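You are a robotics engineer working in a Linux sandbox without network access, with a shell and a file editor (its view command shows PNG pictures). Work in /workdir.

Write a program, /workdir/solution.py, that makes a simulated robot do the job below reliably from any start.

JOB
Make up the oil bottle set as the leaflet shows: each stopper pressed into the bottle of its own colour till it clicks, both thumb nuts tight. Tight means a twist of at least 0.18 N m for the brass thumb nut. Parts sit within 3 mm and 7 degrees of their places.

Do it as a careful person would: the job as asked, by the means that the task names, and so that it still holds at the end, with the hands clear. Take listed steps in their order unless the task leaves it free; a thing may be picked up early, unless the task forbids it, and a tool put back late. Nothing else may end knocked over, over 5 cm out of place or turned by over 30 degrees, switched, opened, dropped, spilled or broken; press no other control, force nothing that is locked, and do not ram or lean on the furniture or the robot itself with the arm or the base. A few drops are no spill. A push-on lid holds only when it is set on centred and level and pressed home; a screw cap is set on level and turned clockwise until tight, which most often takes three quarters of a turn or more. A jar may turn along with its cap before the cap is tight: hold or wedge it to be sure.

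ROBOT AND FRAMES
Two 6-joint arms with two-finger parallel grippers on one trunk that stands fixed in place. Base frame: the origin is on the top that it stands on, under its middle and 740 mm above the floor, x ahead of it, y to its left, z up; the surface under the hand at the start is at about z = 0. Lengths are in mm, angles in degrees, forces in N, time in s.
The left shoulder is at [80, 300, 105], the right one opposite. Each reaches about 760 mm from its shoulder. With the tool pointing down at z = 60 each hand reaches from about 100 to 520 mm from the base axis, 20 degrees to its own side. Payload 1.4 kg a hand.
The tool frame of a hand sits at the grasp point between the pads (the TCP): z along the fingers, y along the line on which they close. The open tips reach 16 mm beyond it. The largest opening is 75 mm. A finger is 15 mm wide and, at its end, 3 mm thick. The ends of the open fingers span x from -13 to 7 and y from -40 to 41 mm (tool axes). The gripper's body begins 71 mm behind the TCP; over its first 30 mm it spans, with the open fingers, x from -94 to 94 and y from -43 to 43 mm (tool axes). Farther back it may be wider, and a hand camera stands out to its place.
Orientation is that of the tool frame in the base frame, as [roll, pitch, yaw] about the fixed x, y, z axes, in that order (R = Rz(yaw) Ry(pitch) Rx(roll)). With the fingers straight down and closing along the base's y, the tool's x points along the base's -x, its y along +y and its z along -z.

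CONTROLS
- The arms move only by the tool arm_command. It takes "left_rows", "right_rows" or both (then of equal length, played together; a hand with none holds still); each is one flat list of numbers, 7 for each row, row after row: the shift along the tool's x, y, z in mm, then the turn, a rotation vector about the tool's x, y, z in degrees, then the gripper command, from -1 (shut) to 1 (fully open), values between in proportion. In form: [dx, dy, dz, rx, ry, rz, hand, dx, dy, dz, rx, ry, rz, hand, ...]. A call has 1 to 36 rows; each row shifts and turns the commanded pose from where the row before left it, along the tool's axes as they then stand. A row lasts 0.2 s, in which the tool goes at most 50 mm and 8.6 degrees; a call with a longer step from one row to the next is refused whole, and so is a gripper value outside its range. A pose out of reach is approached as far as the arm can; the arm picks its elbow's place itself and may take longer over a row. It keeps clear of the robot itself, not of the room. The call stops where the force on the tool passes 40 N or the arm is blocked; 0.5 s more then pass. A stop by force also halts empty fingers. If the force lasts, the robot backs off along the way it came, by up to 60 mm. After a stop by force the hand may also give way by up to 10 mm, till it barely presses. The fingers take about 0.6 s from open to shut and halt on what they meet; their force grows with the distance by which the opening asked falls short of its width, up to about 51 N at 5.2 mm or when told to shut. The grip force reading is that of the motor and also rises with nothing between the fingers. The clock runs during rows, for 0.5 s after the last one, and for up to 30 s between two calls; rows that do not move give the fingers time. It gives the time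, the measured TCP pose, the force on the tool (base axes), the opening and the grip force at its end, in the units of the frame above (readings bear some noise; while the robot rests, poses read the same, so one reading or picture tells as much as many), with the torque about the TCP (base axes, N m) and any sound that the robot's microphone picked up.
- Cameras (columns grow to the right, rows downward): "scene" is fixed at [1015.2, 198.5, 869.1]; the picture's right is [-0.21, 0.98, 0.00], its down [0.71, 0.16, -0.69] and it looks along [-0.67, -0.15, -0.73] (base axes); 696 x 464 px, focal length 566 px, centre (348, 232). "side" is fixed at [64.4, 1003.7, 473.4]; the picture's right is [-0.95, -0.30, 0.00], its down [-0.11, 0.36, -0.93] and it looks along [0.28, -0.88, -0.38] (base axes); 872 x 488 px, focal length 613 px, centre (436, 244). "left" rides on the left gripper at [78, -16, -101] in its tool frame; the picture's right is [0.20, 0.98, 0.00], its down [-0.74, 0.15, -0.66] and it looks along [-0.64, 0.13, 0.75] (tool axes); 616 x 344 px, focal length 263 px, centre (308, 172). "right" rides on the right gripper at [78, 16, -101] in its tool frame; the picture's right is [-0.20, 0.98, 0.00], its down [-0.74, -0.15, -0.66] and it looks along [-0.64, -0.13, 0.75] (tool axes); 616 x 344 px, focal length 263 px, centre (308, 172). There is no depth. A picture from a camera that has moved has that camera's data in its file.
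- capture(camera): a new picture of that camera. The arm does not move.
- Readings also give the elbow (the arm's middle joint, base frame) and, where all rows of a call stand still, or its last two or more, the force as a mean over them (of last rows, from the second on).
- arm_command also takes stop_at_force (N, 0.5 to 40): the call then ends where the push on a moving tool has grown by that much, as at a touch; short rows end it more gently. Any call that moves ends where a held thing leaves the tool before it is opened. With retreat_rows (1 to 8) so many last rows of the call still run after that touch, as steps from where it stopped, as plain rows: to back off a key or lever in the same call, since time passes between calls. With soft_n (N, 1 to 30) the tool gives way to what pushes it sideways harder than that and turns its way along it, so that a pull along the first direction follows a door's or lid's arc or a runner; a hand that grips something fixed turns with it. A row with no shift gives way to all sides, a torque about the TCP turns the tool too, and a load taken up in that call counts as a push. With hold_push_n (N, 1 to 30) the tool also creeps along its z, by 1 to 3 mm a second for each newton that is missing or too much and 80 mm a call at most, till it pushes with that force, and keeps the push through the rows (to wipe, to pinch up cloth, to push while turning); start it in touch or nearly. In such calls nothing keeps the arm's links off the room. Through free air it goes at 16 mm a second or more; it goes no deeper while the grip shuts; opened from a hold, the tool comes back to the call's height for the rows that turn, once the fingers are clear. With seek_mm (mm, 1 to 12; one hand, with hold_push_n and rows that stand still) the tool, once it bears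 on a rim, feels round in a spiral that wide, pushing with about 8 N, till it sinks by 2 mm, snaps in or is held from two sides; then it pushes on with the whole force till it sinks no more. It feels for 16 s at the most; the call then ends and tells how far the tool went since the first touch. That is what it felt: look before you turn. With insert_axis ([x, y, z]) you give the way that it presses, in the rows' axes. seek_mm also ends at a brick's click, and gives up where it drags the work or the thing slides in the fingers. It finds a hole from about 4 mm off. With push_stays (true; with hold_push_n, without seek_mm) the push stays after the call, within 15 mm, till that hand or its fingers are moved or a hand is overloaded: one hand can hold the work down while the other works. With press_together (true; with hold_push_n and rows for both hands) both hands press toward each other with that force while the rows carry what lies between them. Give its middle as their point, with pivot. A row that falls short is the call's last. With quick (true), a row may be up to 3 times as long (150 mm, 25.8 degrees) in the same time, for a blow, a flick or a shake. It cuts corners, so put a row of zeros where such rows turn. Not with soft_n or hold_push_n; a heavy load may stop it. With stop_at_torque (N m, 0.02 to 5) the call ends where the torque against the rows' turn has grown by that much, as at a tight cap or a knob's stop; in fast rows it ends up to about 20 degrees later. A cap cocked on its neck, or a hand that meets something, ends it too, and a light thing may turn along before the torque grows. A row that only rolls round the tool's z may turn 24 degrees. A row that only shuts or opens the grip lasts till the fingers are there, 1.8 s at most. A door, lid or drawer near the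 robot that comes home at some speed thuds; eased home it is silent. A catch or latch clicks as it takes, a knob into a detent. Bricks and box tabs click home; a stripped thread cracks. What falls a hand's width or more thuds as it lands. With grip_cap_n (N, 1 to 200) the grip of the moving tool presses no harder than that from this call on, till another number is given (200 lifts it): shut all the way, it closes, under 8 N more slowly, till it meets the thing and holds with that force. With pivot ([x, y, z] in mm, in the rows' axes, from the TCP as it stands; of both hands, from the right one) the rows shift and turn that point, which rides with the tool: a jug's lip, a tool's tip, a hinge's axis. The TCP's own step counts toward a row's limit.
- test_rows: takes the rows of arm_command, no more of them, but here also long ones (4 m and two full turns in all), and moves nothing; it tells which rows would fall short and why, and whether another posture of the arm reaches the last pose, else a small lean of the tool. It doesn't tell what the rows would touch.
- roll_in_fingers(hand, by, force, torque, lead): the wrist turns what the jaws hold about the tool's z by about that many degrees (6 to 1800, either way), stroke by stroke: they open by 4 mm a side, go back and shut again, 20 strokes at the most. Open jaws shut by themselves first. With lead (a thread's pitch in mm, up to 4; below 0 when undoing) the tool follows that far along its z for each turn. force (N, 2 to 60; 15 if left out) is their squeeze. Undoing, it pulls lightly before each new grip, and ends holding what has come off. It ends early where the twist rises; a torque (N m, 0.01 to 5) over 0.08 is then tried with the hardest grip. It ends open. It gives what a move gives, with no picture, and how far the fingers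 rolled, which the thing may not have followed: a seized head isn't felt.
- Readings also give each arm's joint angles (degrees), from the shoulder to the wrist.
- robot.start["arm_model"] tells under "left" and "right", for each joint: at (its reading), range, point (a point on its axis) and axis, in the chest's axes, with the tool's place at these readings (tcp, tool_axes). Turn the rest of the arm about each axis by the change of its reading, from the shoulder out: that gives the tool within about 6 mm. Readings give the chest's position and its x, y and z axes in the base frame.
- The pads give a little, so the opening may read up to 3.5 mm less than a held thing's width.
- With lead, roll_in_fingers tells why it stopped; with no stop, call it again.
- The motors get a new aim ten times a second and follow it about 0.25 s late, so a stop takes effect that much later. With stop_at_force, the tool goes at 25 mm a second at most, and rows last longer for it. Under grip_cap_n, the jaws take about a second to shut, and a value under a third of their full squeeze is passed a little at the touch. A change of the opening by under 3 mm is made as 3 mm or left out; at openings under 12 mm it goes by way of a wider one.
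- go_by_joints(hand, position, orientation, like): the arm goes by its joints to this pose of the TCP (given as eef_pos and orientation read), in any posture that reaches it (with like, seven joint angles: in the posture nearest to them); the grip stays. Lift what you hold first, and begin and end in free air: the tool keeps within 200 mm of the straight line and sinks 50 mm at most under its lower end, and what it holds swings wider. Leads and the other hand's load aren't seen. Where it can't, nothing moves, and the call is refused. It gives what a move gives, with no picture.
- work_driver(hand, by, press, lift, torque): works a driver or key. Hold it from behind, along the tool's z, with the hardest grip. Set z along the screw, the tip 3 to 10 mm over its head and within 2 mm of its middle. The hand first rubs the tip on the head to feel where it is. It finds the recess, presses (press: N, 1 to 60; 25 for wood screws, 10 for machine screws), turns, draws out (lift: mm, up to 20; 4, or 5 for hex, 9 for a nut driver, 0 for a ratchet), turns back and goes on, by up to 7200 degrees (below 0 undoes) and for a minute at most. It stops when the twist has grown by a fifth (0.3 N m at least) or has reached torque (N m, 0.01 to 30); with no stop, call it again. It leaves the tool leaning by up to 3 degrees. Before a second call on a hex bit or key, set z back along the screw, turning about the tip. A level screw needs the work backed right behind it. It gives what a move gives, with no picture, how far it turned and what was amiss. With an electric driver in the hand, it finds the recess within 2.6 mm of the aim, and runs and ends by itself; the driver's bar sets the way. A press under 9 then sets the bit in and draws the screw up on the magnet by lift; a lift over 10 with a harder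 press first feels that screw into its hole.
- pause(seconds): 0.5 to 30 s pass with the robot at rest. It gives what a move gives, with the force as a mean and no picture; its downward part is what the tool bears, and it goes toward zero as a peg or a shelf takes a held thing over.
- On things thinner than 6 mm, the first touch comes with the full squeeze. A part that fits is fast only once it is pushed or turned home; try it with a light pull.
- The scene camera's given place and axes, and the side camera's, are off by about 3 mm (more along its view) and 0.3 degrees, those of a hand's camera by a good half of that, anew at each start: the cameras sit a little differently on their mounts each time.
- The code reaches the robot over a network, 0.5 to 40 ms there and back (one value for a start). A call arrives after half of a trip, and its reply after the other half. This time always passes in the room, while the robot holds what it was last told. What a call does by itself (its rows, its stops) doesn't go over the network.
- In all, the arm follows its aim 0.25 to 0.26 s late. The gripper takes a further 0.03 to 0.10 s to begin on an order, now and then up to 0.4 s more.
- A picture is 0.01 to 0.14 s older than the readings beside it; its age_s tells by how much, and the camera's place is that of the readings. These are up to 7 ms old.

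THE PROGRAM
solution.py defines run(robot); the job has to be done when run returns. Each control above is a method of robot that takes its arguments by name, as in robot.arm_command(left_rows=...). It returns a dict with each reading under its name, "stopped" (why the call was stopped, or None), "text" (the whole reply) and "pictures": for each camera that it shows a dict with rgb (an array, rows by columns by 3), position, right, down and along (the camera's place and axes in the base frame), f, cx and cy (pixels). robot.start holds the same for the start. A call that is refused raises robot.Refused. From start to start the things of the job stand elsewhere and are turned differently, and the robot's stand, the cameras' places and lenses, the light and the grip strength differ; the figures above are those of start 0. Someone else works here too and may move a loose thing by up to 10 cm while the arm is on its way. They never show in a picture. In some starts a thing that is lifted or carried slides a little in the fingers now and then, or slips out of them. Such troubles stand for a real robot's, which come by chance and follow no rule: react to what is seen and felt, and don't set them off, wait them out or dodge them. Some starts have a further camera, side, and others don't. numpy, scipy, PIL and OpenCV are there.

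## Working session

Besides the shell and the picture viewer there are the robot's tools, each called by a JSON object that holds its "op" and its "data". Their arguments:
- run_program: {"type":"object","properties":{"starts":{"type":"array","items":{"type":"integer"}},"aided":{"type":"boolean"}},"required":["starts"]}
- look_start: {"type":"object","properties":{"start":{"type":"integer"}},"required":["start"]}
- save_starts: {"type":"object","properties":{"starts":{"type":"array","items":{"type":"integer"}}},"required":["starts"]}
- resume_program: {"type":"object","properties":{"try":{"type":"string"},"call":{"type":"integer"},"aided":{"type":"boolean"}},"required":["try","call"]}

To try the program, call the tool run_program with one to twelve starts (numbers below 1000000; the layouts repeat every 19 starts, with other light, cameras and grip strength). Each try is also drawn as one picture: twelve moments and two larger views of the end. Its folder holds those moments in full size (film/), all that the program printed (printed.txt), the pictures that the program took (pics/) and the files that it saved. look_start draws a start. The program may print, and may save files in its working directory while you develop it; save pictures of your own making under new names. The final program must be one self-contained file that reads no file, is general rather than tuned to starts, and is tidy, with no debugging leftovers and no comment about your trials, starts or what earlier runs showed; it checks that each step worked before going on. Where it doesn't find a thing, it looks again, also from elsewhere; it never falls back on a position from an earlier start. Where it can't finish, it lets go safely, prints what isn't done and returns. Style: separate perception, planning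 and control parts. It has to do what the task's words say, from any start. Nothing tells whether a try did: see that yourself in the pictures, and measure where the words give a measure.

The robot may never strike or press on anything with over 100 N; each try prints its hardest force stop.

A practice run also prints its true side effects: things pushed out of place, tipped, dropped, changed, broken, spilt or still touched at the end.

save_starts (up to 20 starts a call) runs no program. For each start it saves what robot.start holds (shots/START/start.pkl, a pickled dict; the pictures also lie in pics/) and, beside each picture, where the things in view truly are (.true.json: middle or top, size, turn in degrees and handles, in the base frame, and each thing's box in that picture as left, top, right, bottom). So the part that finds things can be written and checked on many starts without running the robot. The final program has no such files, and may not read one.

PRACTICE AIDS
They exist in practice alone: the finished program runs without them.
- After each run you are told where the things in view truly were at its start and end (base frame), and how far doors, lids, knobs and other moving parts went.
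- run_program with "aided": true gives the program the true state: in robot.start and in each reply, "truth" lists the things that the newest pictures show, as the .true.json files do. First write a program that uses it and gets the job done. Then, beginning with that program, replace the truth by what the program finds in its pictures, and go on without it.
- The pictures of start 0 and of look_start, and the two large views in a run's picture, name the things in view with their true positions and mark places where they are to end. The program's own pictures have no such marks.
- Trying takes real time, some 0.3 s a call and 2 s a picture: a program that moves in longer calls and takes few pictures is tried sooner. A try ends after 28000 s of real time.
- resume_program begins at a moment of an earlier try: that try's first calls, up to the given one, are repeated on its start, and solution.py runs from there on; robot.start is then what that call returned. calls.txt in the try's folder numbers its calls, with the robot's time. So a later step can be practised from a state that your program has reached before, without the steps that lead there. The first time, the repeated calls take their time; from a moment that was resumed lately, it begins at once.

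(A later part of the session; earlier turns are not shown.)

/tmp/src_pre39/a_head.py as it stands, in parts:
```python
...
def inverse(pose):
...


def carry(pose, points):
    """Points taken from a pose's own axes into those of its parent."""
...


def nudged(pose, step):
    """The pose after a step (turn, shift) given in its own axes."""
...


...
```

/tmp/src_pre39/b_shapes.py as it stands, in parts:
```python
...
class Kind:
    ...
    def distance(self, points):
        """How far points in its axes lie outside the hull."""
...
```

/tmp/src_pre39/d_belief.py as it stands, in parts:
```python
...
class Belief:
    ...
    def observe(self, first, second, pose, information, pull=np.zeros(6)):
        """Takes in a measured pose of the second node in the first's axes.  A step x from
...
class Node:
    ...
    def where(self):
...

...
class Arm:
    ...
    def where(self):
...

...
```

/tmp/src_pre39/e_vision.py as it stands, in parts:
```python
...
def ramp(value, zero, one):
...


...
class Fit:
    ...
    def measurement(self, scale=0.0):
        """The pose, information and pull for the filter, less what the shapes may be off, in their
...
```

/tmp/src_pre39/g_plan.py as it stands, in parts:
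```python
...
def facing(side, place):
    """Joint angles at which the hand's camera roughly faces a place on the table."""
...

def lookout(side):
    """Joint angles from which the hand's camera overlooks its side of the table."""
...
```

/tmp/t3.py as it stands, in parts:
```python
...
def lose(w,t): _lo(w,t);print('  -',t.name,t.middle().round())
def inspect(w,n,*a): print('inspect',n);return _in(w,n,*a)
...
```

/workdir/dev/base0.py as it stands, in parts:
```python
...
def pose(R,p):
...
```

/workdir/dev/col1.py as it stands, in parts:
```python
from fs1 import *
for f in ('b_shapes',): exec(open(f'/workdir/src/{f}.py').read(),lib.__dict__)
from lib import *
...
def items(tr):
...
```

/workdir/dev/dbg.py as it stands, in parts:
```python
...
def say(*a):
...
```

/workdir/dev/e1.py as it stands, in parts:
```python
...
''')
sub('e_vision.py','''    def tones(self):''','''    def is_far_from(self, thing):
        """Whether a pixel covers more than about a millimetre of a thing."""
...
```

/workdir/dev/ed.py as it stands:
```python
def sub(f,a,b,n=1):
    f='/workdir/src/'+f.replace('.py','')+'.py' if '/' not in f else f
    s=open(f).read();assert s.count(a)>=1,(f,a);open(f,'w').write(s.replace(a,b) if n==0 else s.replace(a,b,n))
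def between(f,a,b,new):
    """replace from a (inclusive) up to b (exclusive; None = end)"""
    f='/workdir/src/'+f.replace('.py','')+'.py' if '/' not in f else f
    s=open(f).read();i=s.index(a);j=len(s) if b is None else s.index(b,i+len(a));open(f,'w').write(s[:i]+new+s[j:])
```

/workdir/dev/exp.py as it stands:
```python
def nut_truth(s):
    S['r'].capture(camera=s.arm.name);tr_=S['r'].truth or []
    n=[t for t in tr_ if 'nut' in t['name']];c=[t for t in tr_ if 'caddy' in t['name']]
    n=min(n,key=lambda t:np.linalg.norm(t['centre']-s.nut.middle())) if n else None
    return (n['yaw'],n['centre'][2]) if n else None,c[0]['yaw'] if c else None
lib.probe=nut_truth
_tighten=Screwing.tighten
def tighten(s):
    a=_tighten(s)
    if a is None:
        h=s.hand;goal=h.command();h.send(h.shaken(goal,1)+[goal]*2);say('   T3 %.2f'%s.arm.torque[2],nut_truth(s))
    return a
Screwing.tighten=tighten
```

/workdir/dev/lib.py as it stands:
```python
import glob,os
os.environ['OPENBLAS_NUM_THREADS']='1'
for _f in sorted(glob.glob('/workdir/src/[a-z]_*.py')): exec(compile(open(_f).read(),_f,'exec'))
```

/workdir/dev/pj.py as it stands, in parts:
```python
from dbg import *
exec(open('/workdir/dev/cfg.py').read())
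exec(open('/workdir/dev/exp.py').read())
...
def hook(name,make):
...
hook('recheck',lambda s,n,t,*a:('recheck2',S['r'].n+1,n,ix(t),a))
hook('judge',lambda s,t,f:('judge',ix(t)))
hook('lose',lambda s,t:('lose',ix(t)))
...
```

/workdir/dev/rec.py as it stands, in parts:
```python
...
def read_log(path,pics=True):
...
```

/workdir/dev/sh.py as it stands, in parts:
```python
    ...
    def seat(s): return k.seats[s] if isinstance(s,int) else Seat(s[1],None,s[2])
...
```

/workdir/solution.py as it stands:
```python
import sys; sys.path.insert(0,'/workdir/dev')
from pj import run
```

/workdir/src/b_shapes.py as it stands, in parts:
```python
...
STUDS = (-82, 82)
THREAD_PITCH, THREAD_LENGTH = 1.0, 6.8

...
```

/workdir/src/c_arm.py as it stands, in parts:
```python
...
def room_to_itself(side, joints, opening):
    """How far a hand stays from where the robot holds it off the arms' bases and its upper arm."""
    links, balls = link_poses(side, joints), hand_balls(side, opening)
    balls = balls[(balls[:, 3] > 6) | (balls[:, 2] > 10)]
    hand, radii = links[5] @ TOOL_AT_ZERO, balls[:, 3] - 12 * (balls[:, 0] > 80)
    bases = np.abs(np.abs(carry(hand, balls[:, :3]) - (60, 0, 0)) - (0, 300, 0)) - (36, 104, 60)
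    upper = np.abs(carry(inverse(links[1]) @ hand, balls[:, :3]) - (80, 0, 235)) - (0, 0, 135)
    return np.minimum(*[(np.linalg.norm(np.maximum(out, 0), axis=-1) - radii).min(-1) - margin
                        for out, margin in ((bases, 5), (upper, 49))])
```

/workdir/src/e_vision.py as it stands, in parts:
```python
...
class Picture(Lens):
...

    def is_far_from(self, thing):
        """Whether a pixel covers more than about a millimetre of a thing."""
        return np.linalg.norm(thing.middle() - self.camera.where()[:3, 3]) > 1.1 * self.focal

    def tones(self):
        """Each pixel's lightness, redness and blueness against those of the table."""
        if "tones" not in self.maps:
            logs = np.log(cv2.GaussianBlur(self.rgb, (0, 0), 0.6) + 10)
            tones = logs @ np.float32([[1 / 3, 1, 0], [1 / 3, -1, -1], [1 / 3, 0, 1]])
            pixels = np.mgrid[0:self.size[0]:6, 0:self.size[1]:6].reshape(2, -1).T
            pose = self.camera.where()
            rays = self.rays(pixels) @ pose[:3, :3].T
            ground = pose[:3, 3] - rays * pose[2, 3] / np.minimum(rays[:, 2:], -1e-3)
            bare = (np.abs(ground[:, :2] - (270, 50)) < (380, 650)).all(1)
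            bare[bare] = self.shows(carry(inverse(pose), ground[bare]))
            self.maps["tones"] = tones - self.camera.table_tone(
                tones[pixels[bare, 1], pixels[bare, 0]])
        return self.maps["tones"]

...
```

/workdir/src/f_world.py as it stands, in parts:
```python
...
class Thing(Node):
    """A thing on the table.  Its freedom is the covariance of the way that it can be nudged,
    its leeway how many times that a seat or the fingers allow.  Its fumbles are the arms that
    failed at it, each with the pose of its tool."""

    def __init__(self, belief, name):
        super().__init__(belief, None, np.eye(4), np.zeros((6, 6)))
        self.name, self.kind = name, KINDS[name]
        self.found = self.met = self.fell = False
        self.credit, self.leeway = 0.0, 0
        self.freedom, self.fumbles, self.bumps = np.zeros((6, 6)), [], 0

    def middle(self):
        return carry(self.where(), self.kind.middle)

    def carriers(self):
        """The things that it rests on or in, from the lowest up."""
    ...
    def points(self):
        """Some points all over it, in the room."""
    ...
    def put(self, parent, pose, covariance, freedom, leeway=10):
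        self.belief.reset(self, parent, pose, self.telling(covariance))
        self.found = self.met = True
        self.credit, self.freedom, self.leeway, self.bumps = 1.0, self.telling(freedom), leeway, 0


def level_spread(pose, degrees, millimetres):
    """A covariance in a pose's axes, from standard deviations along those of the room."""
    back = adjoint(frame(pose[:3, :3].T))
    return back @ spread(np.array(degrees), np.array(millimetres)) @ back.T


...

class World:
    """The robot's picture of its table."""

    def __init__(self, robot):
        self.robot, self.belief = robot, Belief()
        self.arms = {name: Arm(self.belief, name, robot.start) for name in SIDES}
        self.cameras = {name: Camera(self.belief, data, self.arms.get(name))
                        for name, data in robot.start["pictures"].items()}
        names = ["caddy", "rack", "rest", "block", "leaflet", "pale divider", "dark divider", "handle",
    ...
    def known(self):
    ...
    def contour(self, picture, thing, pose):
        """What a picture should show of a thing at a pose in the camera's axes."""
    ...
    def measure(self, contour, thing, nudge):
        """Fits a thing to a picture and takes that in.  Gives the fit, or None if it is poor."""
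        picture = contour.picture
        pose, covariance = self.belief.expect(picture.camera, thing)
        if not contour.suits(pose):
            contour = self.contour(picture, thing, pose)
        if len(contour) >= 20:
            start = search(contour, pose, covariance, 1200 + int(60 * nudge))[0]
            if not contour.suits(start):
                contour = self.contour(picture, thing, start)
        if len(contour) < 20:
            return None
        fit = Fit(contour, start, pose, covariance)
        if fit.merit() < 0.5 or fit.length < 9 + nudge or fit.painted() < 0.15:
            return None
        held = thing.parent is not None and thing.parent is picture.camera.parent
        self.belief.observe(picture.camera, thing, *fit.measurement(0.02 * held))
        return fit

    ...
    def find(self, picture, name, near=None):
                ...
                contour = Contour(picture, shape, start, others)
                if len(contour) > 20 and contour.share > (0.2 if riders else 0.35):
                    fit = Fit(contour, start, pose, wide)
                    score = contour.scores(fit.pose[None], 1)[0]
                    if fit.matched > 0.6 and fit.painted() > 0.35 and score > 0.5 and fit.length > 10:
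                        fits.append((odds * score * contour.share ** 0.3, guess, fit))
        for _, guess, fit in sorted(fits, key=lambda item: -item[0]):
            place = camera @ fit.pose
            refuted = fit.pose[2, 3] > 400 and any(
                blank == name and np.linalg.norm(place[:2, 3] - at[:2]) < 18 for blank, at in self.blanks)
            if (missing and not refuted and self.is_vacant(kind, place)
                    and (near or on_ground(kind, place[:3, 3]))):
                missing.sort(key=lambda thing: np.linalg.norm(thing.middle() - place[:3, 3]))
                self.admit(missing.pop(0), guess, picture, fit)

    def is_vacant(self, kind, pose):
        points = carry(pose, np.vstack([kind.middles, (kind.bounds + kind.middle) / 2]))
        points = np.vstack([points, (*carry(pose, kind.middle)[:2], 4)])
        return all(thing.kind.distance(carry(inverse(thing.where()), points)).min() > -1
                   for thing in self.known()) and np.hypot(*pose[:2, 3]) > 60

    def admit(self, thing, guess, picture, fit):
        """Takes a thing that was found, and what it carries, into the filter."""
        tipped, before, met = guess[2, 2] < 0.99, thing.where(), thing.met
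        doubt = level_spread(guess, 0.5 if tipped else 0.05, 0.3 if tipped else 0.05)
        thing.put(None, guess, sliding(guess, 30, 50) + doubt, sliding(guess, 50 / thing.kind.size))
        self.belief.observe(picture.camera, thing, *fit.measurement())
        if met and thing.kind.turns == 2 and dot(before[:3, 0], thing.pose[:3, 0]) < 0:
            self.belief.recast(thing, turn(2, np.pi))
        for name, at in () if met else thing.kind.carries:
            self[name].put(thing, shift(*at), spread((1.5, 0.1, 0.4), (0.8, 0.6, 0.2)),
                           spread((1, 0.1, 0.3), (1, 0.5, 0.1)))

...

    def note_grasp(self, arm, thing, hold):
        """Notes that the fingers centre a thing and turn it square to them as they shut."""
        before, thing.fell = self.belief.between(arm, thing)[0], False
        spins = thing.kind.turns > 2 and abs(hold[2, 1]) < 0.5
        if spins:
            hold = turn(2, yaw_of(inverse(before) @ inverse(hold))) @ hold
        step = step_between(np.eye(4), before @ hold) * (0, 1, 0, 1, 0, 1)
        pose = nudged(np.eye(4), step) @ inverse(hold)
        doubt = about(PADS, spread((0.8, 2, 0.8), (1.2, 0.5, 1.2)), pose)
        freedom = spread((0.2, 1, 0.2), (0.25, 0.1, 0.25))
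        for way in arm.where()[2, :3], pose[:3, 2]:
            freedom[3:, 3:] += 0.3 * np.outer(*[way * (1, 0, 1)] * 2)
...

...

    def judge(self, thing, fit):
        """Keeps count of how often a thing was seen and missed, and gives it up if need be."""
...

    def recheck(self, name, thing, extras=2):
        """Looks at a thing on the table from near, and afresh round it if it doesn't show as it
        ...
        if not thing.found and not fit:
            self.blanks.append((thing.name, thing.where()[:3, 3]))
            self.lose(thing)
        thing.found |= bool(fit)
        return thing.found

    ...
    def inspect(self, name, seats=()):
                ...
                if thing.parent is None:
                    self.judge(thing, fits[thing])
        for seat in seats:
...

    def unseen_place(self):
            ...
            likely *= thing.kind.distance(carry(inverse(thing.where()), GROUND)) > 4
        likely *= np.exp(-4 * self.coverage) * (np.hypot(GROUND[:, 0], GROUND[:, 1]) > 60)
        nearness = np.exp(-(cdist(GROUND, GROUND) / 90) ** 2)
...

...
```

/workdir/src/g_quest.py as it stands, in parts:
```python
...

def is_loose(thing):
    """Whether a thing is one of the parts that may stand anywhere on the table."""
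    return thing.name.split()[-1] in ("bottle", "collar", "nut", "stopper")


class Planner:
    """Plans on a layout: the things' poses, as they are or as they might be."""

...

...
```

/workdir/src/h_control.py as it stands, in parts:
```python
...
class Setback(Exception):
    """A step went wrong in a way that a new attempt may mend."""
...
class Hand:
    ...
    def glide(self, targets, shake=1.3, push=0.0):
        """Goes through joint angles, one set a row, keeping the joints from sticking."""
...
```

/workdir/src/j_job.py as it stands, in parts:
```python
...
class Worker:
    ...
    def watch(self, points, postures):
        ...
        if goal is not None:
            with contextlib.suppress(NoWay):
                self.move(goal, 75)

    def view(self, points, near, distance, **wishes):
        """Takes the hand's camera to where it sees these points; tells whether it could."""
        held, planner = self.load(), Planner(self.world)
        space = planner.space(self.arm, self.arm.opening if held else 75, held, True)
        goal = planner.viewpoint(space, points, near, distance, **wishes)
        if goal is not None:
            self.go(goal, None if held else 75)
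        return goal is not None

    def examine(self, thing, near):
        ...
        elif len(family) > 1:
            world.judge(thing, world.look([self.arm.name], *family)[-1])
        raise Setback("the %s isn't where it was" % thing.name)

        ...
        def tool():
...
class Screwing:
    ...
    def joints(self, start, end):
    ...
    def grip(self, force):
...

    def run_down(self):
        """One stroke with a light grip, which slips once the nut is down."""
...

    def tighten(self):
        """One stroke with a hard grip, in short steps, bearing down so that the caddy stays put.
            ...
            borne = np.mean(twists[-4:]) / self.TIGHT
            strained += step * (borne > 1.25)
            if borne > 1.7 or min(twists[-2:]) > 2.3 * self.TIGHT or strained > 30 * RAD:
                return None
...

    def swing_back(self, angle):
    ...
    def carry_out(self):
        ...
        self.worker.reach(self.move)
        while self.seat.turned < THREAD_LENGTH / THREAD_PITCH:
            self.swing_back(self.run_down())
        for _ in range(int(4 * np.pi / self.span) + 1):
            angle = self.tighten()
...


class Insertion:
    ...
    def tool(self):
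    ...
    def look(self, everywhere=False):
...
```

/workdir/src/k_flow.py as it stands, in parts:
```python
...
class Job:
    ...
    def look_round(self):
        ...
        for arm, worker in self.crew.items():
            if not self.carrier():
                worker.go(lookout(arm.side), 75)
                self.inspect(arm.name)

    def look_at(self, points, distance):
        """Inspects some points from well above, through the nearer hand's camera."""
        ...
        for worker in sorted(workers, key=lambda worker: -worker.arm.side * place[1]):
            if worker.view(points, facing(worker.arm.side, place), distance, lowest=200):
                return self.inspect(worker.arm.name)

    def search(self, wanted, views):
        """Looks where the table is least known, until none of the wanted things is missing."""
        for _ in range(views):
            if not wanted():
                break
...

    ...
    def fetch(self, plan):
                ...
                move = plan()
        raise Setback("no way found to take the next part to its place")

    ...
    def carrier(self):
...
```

```bash
cd /workdir; cat > /tmp/e3.py <<'EOF'
import sys; sys.path.insert(0,'/workdir/dev')
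from ed import *
between('e_vision','    def is_far_from','    def tones','''    def grain(self, thing):
        """How many millimetres of a thing a pixel covers."""
        return np.linalg.norm(thing.middle() - self.camera.where()[:3, 3]) / self.focal

    def is_far_from(self, thing):
        return self.grain(thing) > 1.1

    def can_verify(self, thing):
        """Whether it is a hand camera's picture, and fine enough to tell if a thing is there."""
        return self.camera.parent is not None and self.grain(thing) < 1.8

''')
sub('f_world','''    """A thing on the table.  Its freedom is the covariance of the way that it can be nudged,
    its leeway how many times that a seat or the fingers allow.  Its fumbles are the arms that
    failed at it, each with the pose of its tool."""
''','''    """A thing on the table.

    found, met: whether it is known where it is, and whether that was known at some time.
    sure, checks: whether it has been seen there from near, and how often that was tried.
    freedom: the covariance of the way that it can be nudged.
    leeway: how many times that a seat or the fingers allow.
    fumbles: the arms that failed at it, each with the pose of its tool."""
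''')
sub('f_world','''        self.found = self.met = self.fell = False
        self.credit, self.leeway = 0.0, 0
        self.freedom, self.fumbles, self.bumps = np.zeros((6, 6)), [], 0
''','''        self.found = self.met = self.sure = self.fell = False
        self.credit = self.checks = self.leeway = self.bumps = 0
        self.freedom, self.fumbles = np.zeros((6, 6)), []
''')
sub('f_world','''        self.found = self.met = True
''','''        self.found = self.met = self.sure = True
''')
sub('f_world','''        held = thing.parent is not None and''','''        thing.sure |= picture.can_verify(thing) and contour.share > 0.3
        held = thing.parent is not None and''')
sub('f_world','''        self.belief.observe(picture.camera, thing, *fit.measurement())
''','''        self.belief.observe(picture.camera, thing, *fit.measurement())
        thing.sure, thing.checks = picture.can_verify(thing), 0
''')
sub('f_world','''        return all(thing.kind.distance(carry(inverse(thing.where()), points)).min() > -1
                   for thing in self.known()) and np.hypot(*pose[:2, 3]) > 60
''','''        return (is_off_robot(pose[:3, 3])
                and all(thing.kind.distance(carry(inverse(thing.where()), points)).min() > -1
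                        for thing in self.known()))
''')
sub('f_world','''class World:''','''def is_off_robot(places):
    """Which places on the table lie clear of the mast and of the arms' feet."""
    x, y = places[..., 0], places[..., 1]
    return (np.hypot(x, y) > 60) & (np.hypot(x - 60, np.abs(y) - 300) > 85)


class World:''')
sub('f_world',"(np.hypot(GROUND[:, 0], GROUND[:, 1]) > 60)","is_off_robot(GROUND)")
sub('f_world','''    def note_grasp(self''','''    def refute(self, thing):
        """Gives up a thing whose place is bare; pictures from afar won't put it there again."""
        self.blanks.append((thing.name, thing.where()[:3, 3]))
        self.lose(thing)
        thing.met = thing.sure or thing.fell

    def note_grasp(self''')
between('f_world','    def judge(','    def recheck(','''    def judge(self, picture, thing, fit):
        """Keeps count of how often a thing was seen and missed, and gives it up if need be.
        A miss counts for less where the thing would cover few pixels."""
        if fit:
            thing.credit = min(thing.credit + 1, 3)
        elif fit is False and picture.can_verify(thing) and not thing.sure:
            self.refute(thing)
        elif fit is False:
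            thing.credit -= 1.2 * ramp(thing.kind.size / picture.grain(thing), 12, 30)
            if thing.credit < 0:
                self.lose(thing)

''')
sub('f_world','''            self.blanks.append((thing.name, thing.where()[:3, 3]))
            self.lose(thing)
        thing.found |=''','''            self.refute(thing)
        thing.found |=''')
sub('f_world','self.judge(thing, fits[thing])','self.judge(picture, thing, fits[thing])')
sub('j_job','''            world.judge(thing, world.look([self.arm.name], *family)[-1])
''','''            fit = world.look([self.arm.name], *family)[-1]
            world.judge(world.pictures[0], thing, fit)
''')
sub('k_flow','''            if not self.carrier():
                worker.go(lookout(arm.side), 75)
                self.inspect(arm.name)
''','''            with contextlib.suppress(NoWay):
                if not self.carrier():
                    worker.go(lookout(arm.side), 75)
                    self.inspect(arm.name)
''')
sub('k_flow','''            if worker.view(points, facing(worker.arm.side, place), distance, lowest=200):
                return self.inspect(worker.arm.name)
''','''            with contextlib.suppress(NoWay):
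                if worker.view(points, facing(worker.arm.side, place), distance, lowest=200):
                    return self.inspect(worker.arm.name)

    def verify(self):
        """Has a closer look at the things that were seen only from afar."""
        for thing in self.world.known() * 2:
            if thing.found and not thing.sure and thing.checks < 2 and thing.name != "leaflet":
                say("verify", thing.name, thing.middle())
                thing.checks += 1
                self.look_at(thing.points(), 300)
''')
sub('k_flow','''        for _ in range(views):
            if not wanted():''','''        self.verify()
        for _ in range(views):
            if not wanted():''')
sub('k_flow','''< 50)
''','''< 50)
            self.verify()
''')
sub('k_flow','''        raise Setback("no way found to take the next part to its place")''','''        for thing in self.world.known():
            if is_loose(thing) and not thing.sure:
                self.world.refute(thing)
        raise Setback("no way found to take the next part to its place")''')
sub('c_arm','((bases, 5), (upper, 49))','((bases, 11), (upper, 49))')
sub('b_shapes','THREAD_PITCH, THREAD_LENGTH = 1.0, 6.8','THREAD_PITCH, THREAD_LENGTH = 1.0, 6.2')
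between('j_job','    def run_down(self):','    def tighten','''    def run_down(self, angle):
        """One stroke with a light grip, which slips once the nut is down."""
        self.grip(12)
        self.hand.glide(self.joints(0, angle), shake=0.4, push=1.5)
        self.swing_back(angle)

''')
sub('j_job','''        while self.seat.turned < THREAD_LENGTH / THREAD_PITCH:
            self.swing_back(self.run_down())
''','''        while (left := THREAD_LENGTH / THREAD_PITCH - self.seat.turned) > 0.06:
            self.run_down(min(self.span, 2 * np.pi * left))
''')
sub('j_job','borne > 1.25','borne > 1.35')
sub('j_job','borne > 1.7 or','borne > 1.8 or')
sub('/workdir/dev/pj.py',"hook('judge',lambda s,t,f:","hook('judge',lambda s,p,t,f:")
EOF
python /tmp/e3.py; grep -n "THREAD_LENGTH" src/*.py | cut -c1-140; python -c "
import sys; sys.path.insert(0,'dev')
from lib import *
print({k:round(v.size) for k,v in KINDS.items()})"
```

```text
src/b_shapes.py:183:THREAD_PITCH, THREAD_LENGTH = 1.0, 6.2
src/f_world.py:440:        left = nut.pose[2, 3] - seat.pose[2, 3] + THREAD_LENGTH
src/j_job.py:267:        while (left := THREAD_LENGTH / THREAD_PITCH - self.seat.turned) > 0.06:
{'caddy': 312, 'pale divider': 135, 'dark divider': 135, 'handle': 194, 'rack': 176, 'rest': 143, 'block': 215, 'leaflet': 523, 'collar': 58, 'nut': 40, 'black bottle': 146, 'black stopper': 50, 'green bottle': 146, 'green stopper': 50, 'blue bottle': 146, 'blue stopper': 50, 'white bottle': 146, 'white stopper': 50}
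```

```bash
cd /workdir; cat > /tmp/e4.py <<'EOF'
import sys; sys.path.insert(0,'/workdir/dev')
from ed import *
between('g_quest','def is_loose(thing):','class Planner','')
sub('f_world','''def level_spread(''','''def is_loose(thing):
    """Whether a thing is one of the parts that may stand anywhere on the table."""
    return thing.name.split()[-1] in ("bottle", "collar", "nut", "stopper")


def level_spread(''')
sub('f_world','thing.met = thing.sure or thing.fell\n','thing.met = thing.sure or not is_loose(thing)\n')
sub('f_world','refuted = fit.pose[2, 3] > 400 and','refuted = fit.pose[2, 3] > 470 and')
EOF
python /tmp/e4.py; cp dev/exp.py /tmp/exp039.py; cat dev/rec.py | head -50; cat > dev/exp.py <<'EOF'
STEPS=[];MOVE=False
def review(job):
    from rec import read_log
    T=[]
    for e in read_log('.',False): T+=[(t['name'],np.array(t['centre'],float)) for t in e['r'].get('truth') or []]
    out=[]
    for t in job.world.things:
        if t.name in('rack','rest','block','leaflet'): continue
        if not t.found: out.append('MISSING '+t.name);continue
        d=min([np.linalg.norm(c-t.middle()) for n,c in T if all(w in n for w in t.name.split())],default=-1)
        if d>9 or d<0 or not t.sure: out.append('%s %.0f sure=%s'%(t.name,d,t.sure))
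    print('pictures',job.world.pictures_taken,out)
Job.review=review
EOF
timeout 280 python dev/mock.py "[(4,1),(7,2)]" 2>&1 | tail -5
```

```text
import pickle,time,numpy as np,cv2
class Recorder:
    """Wraps the robot and logs every call (dev only)."""
    def __init__(s,robot):
        s._r=robot;s.start=robot.start;s.Refused=robot.Refused;s.n=0;s.f=open('log.pk','wb');s.note=None;s.truth=robot.start.get('truth');s._w('start',{},robot.start)
    def _w(s,name,kw,r):
        r={k:v for k,v in r.items()}
        if r.get('truth'): s.truth=r['truth']
        r['pictures']={k:{**p,'rgb':cv2.imencode('.png',np.asarray(p['rgb']),[cv2.IMWRITE_PNG_COMPRESSION,1])[1]} for k,p in (r.get('pictures') or {}).items()}
        pickle.dump(dict(n=s.n,name=name,kw=kw,r=r,note=s.note() if s.note else None),s.f);s.f.flush()
    def __getattr__(s,name):
        def call(**kw):
            r=getattr(s._r,name)(**kw);s.n+=1;s._w(name,kw,r);return r
        return call
def read_log(path,pics=True):
    out=[]
    with open(path+'/log.pk','rb') as f:
        while True:
            try: e=pickle.load(f)
            except (EOFError,pickle.UnpicklingError): break
            if pics:
                for p in e['r']['pictures'].values(): p['rgb']=cv2.imdecode(p['rgb'],1)
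            out.append(e)
    return out
(4, 1) ok 115s 30min moves 21 worst 23 
(7, 2) ok 59s 30min moves 20 worst 12 
```

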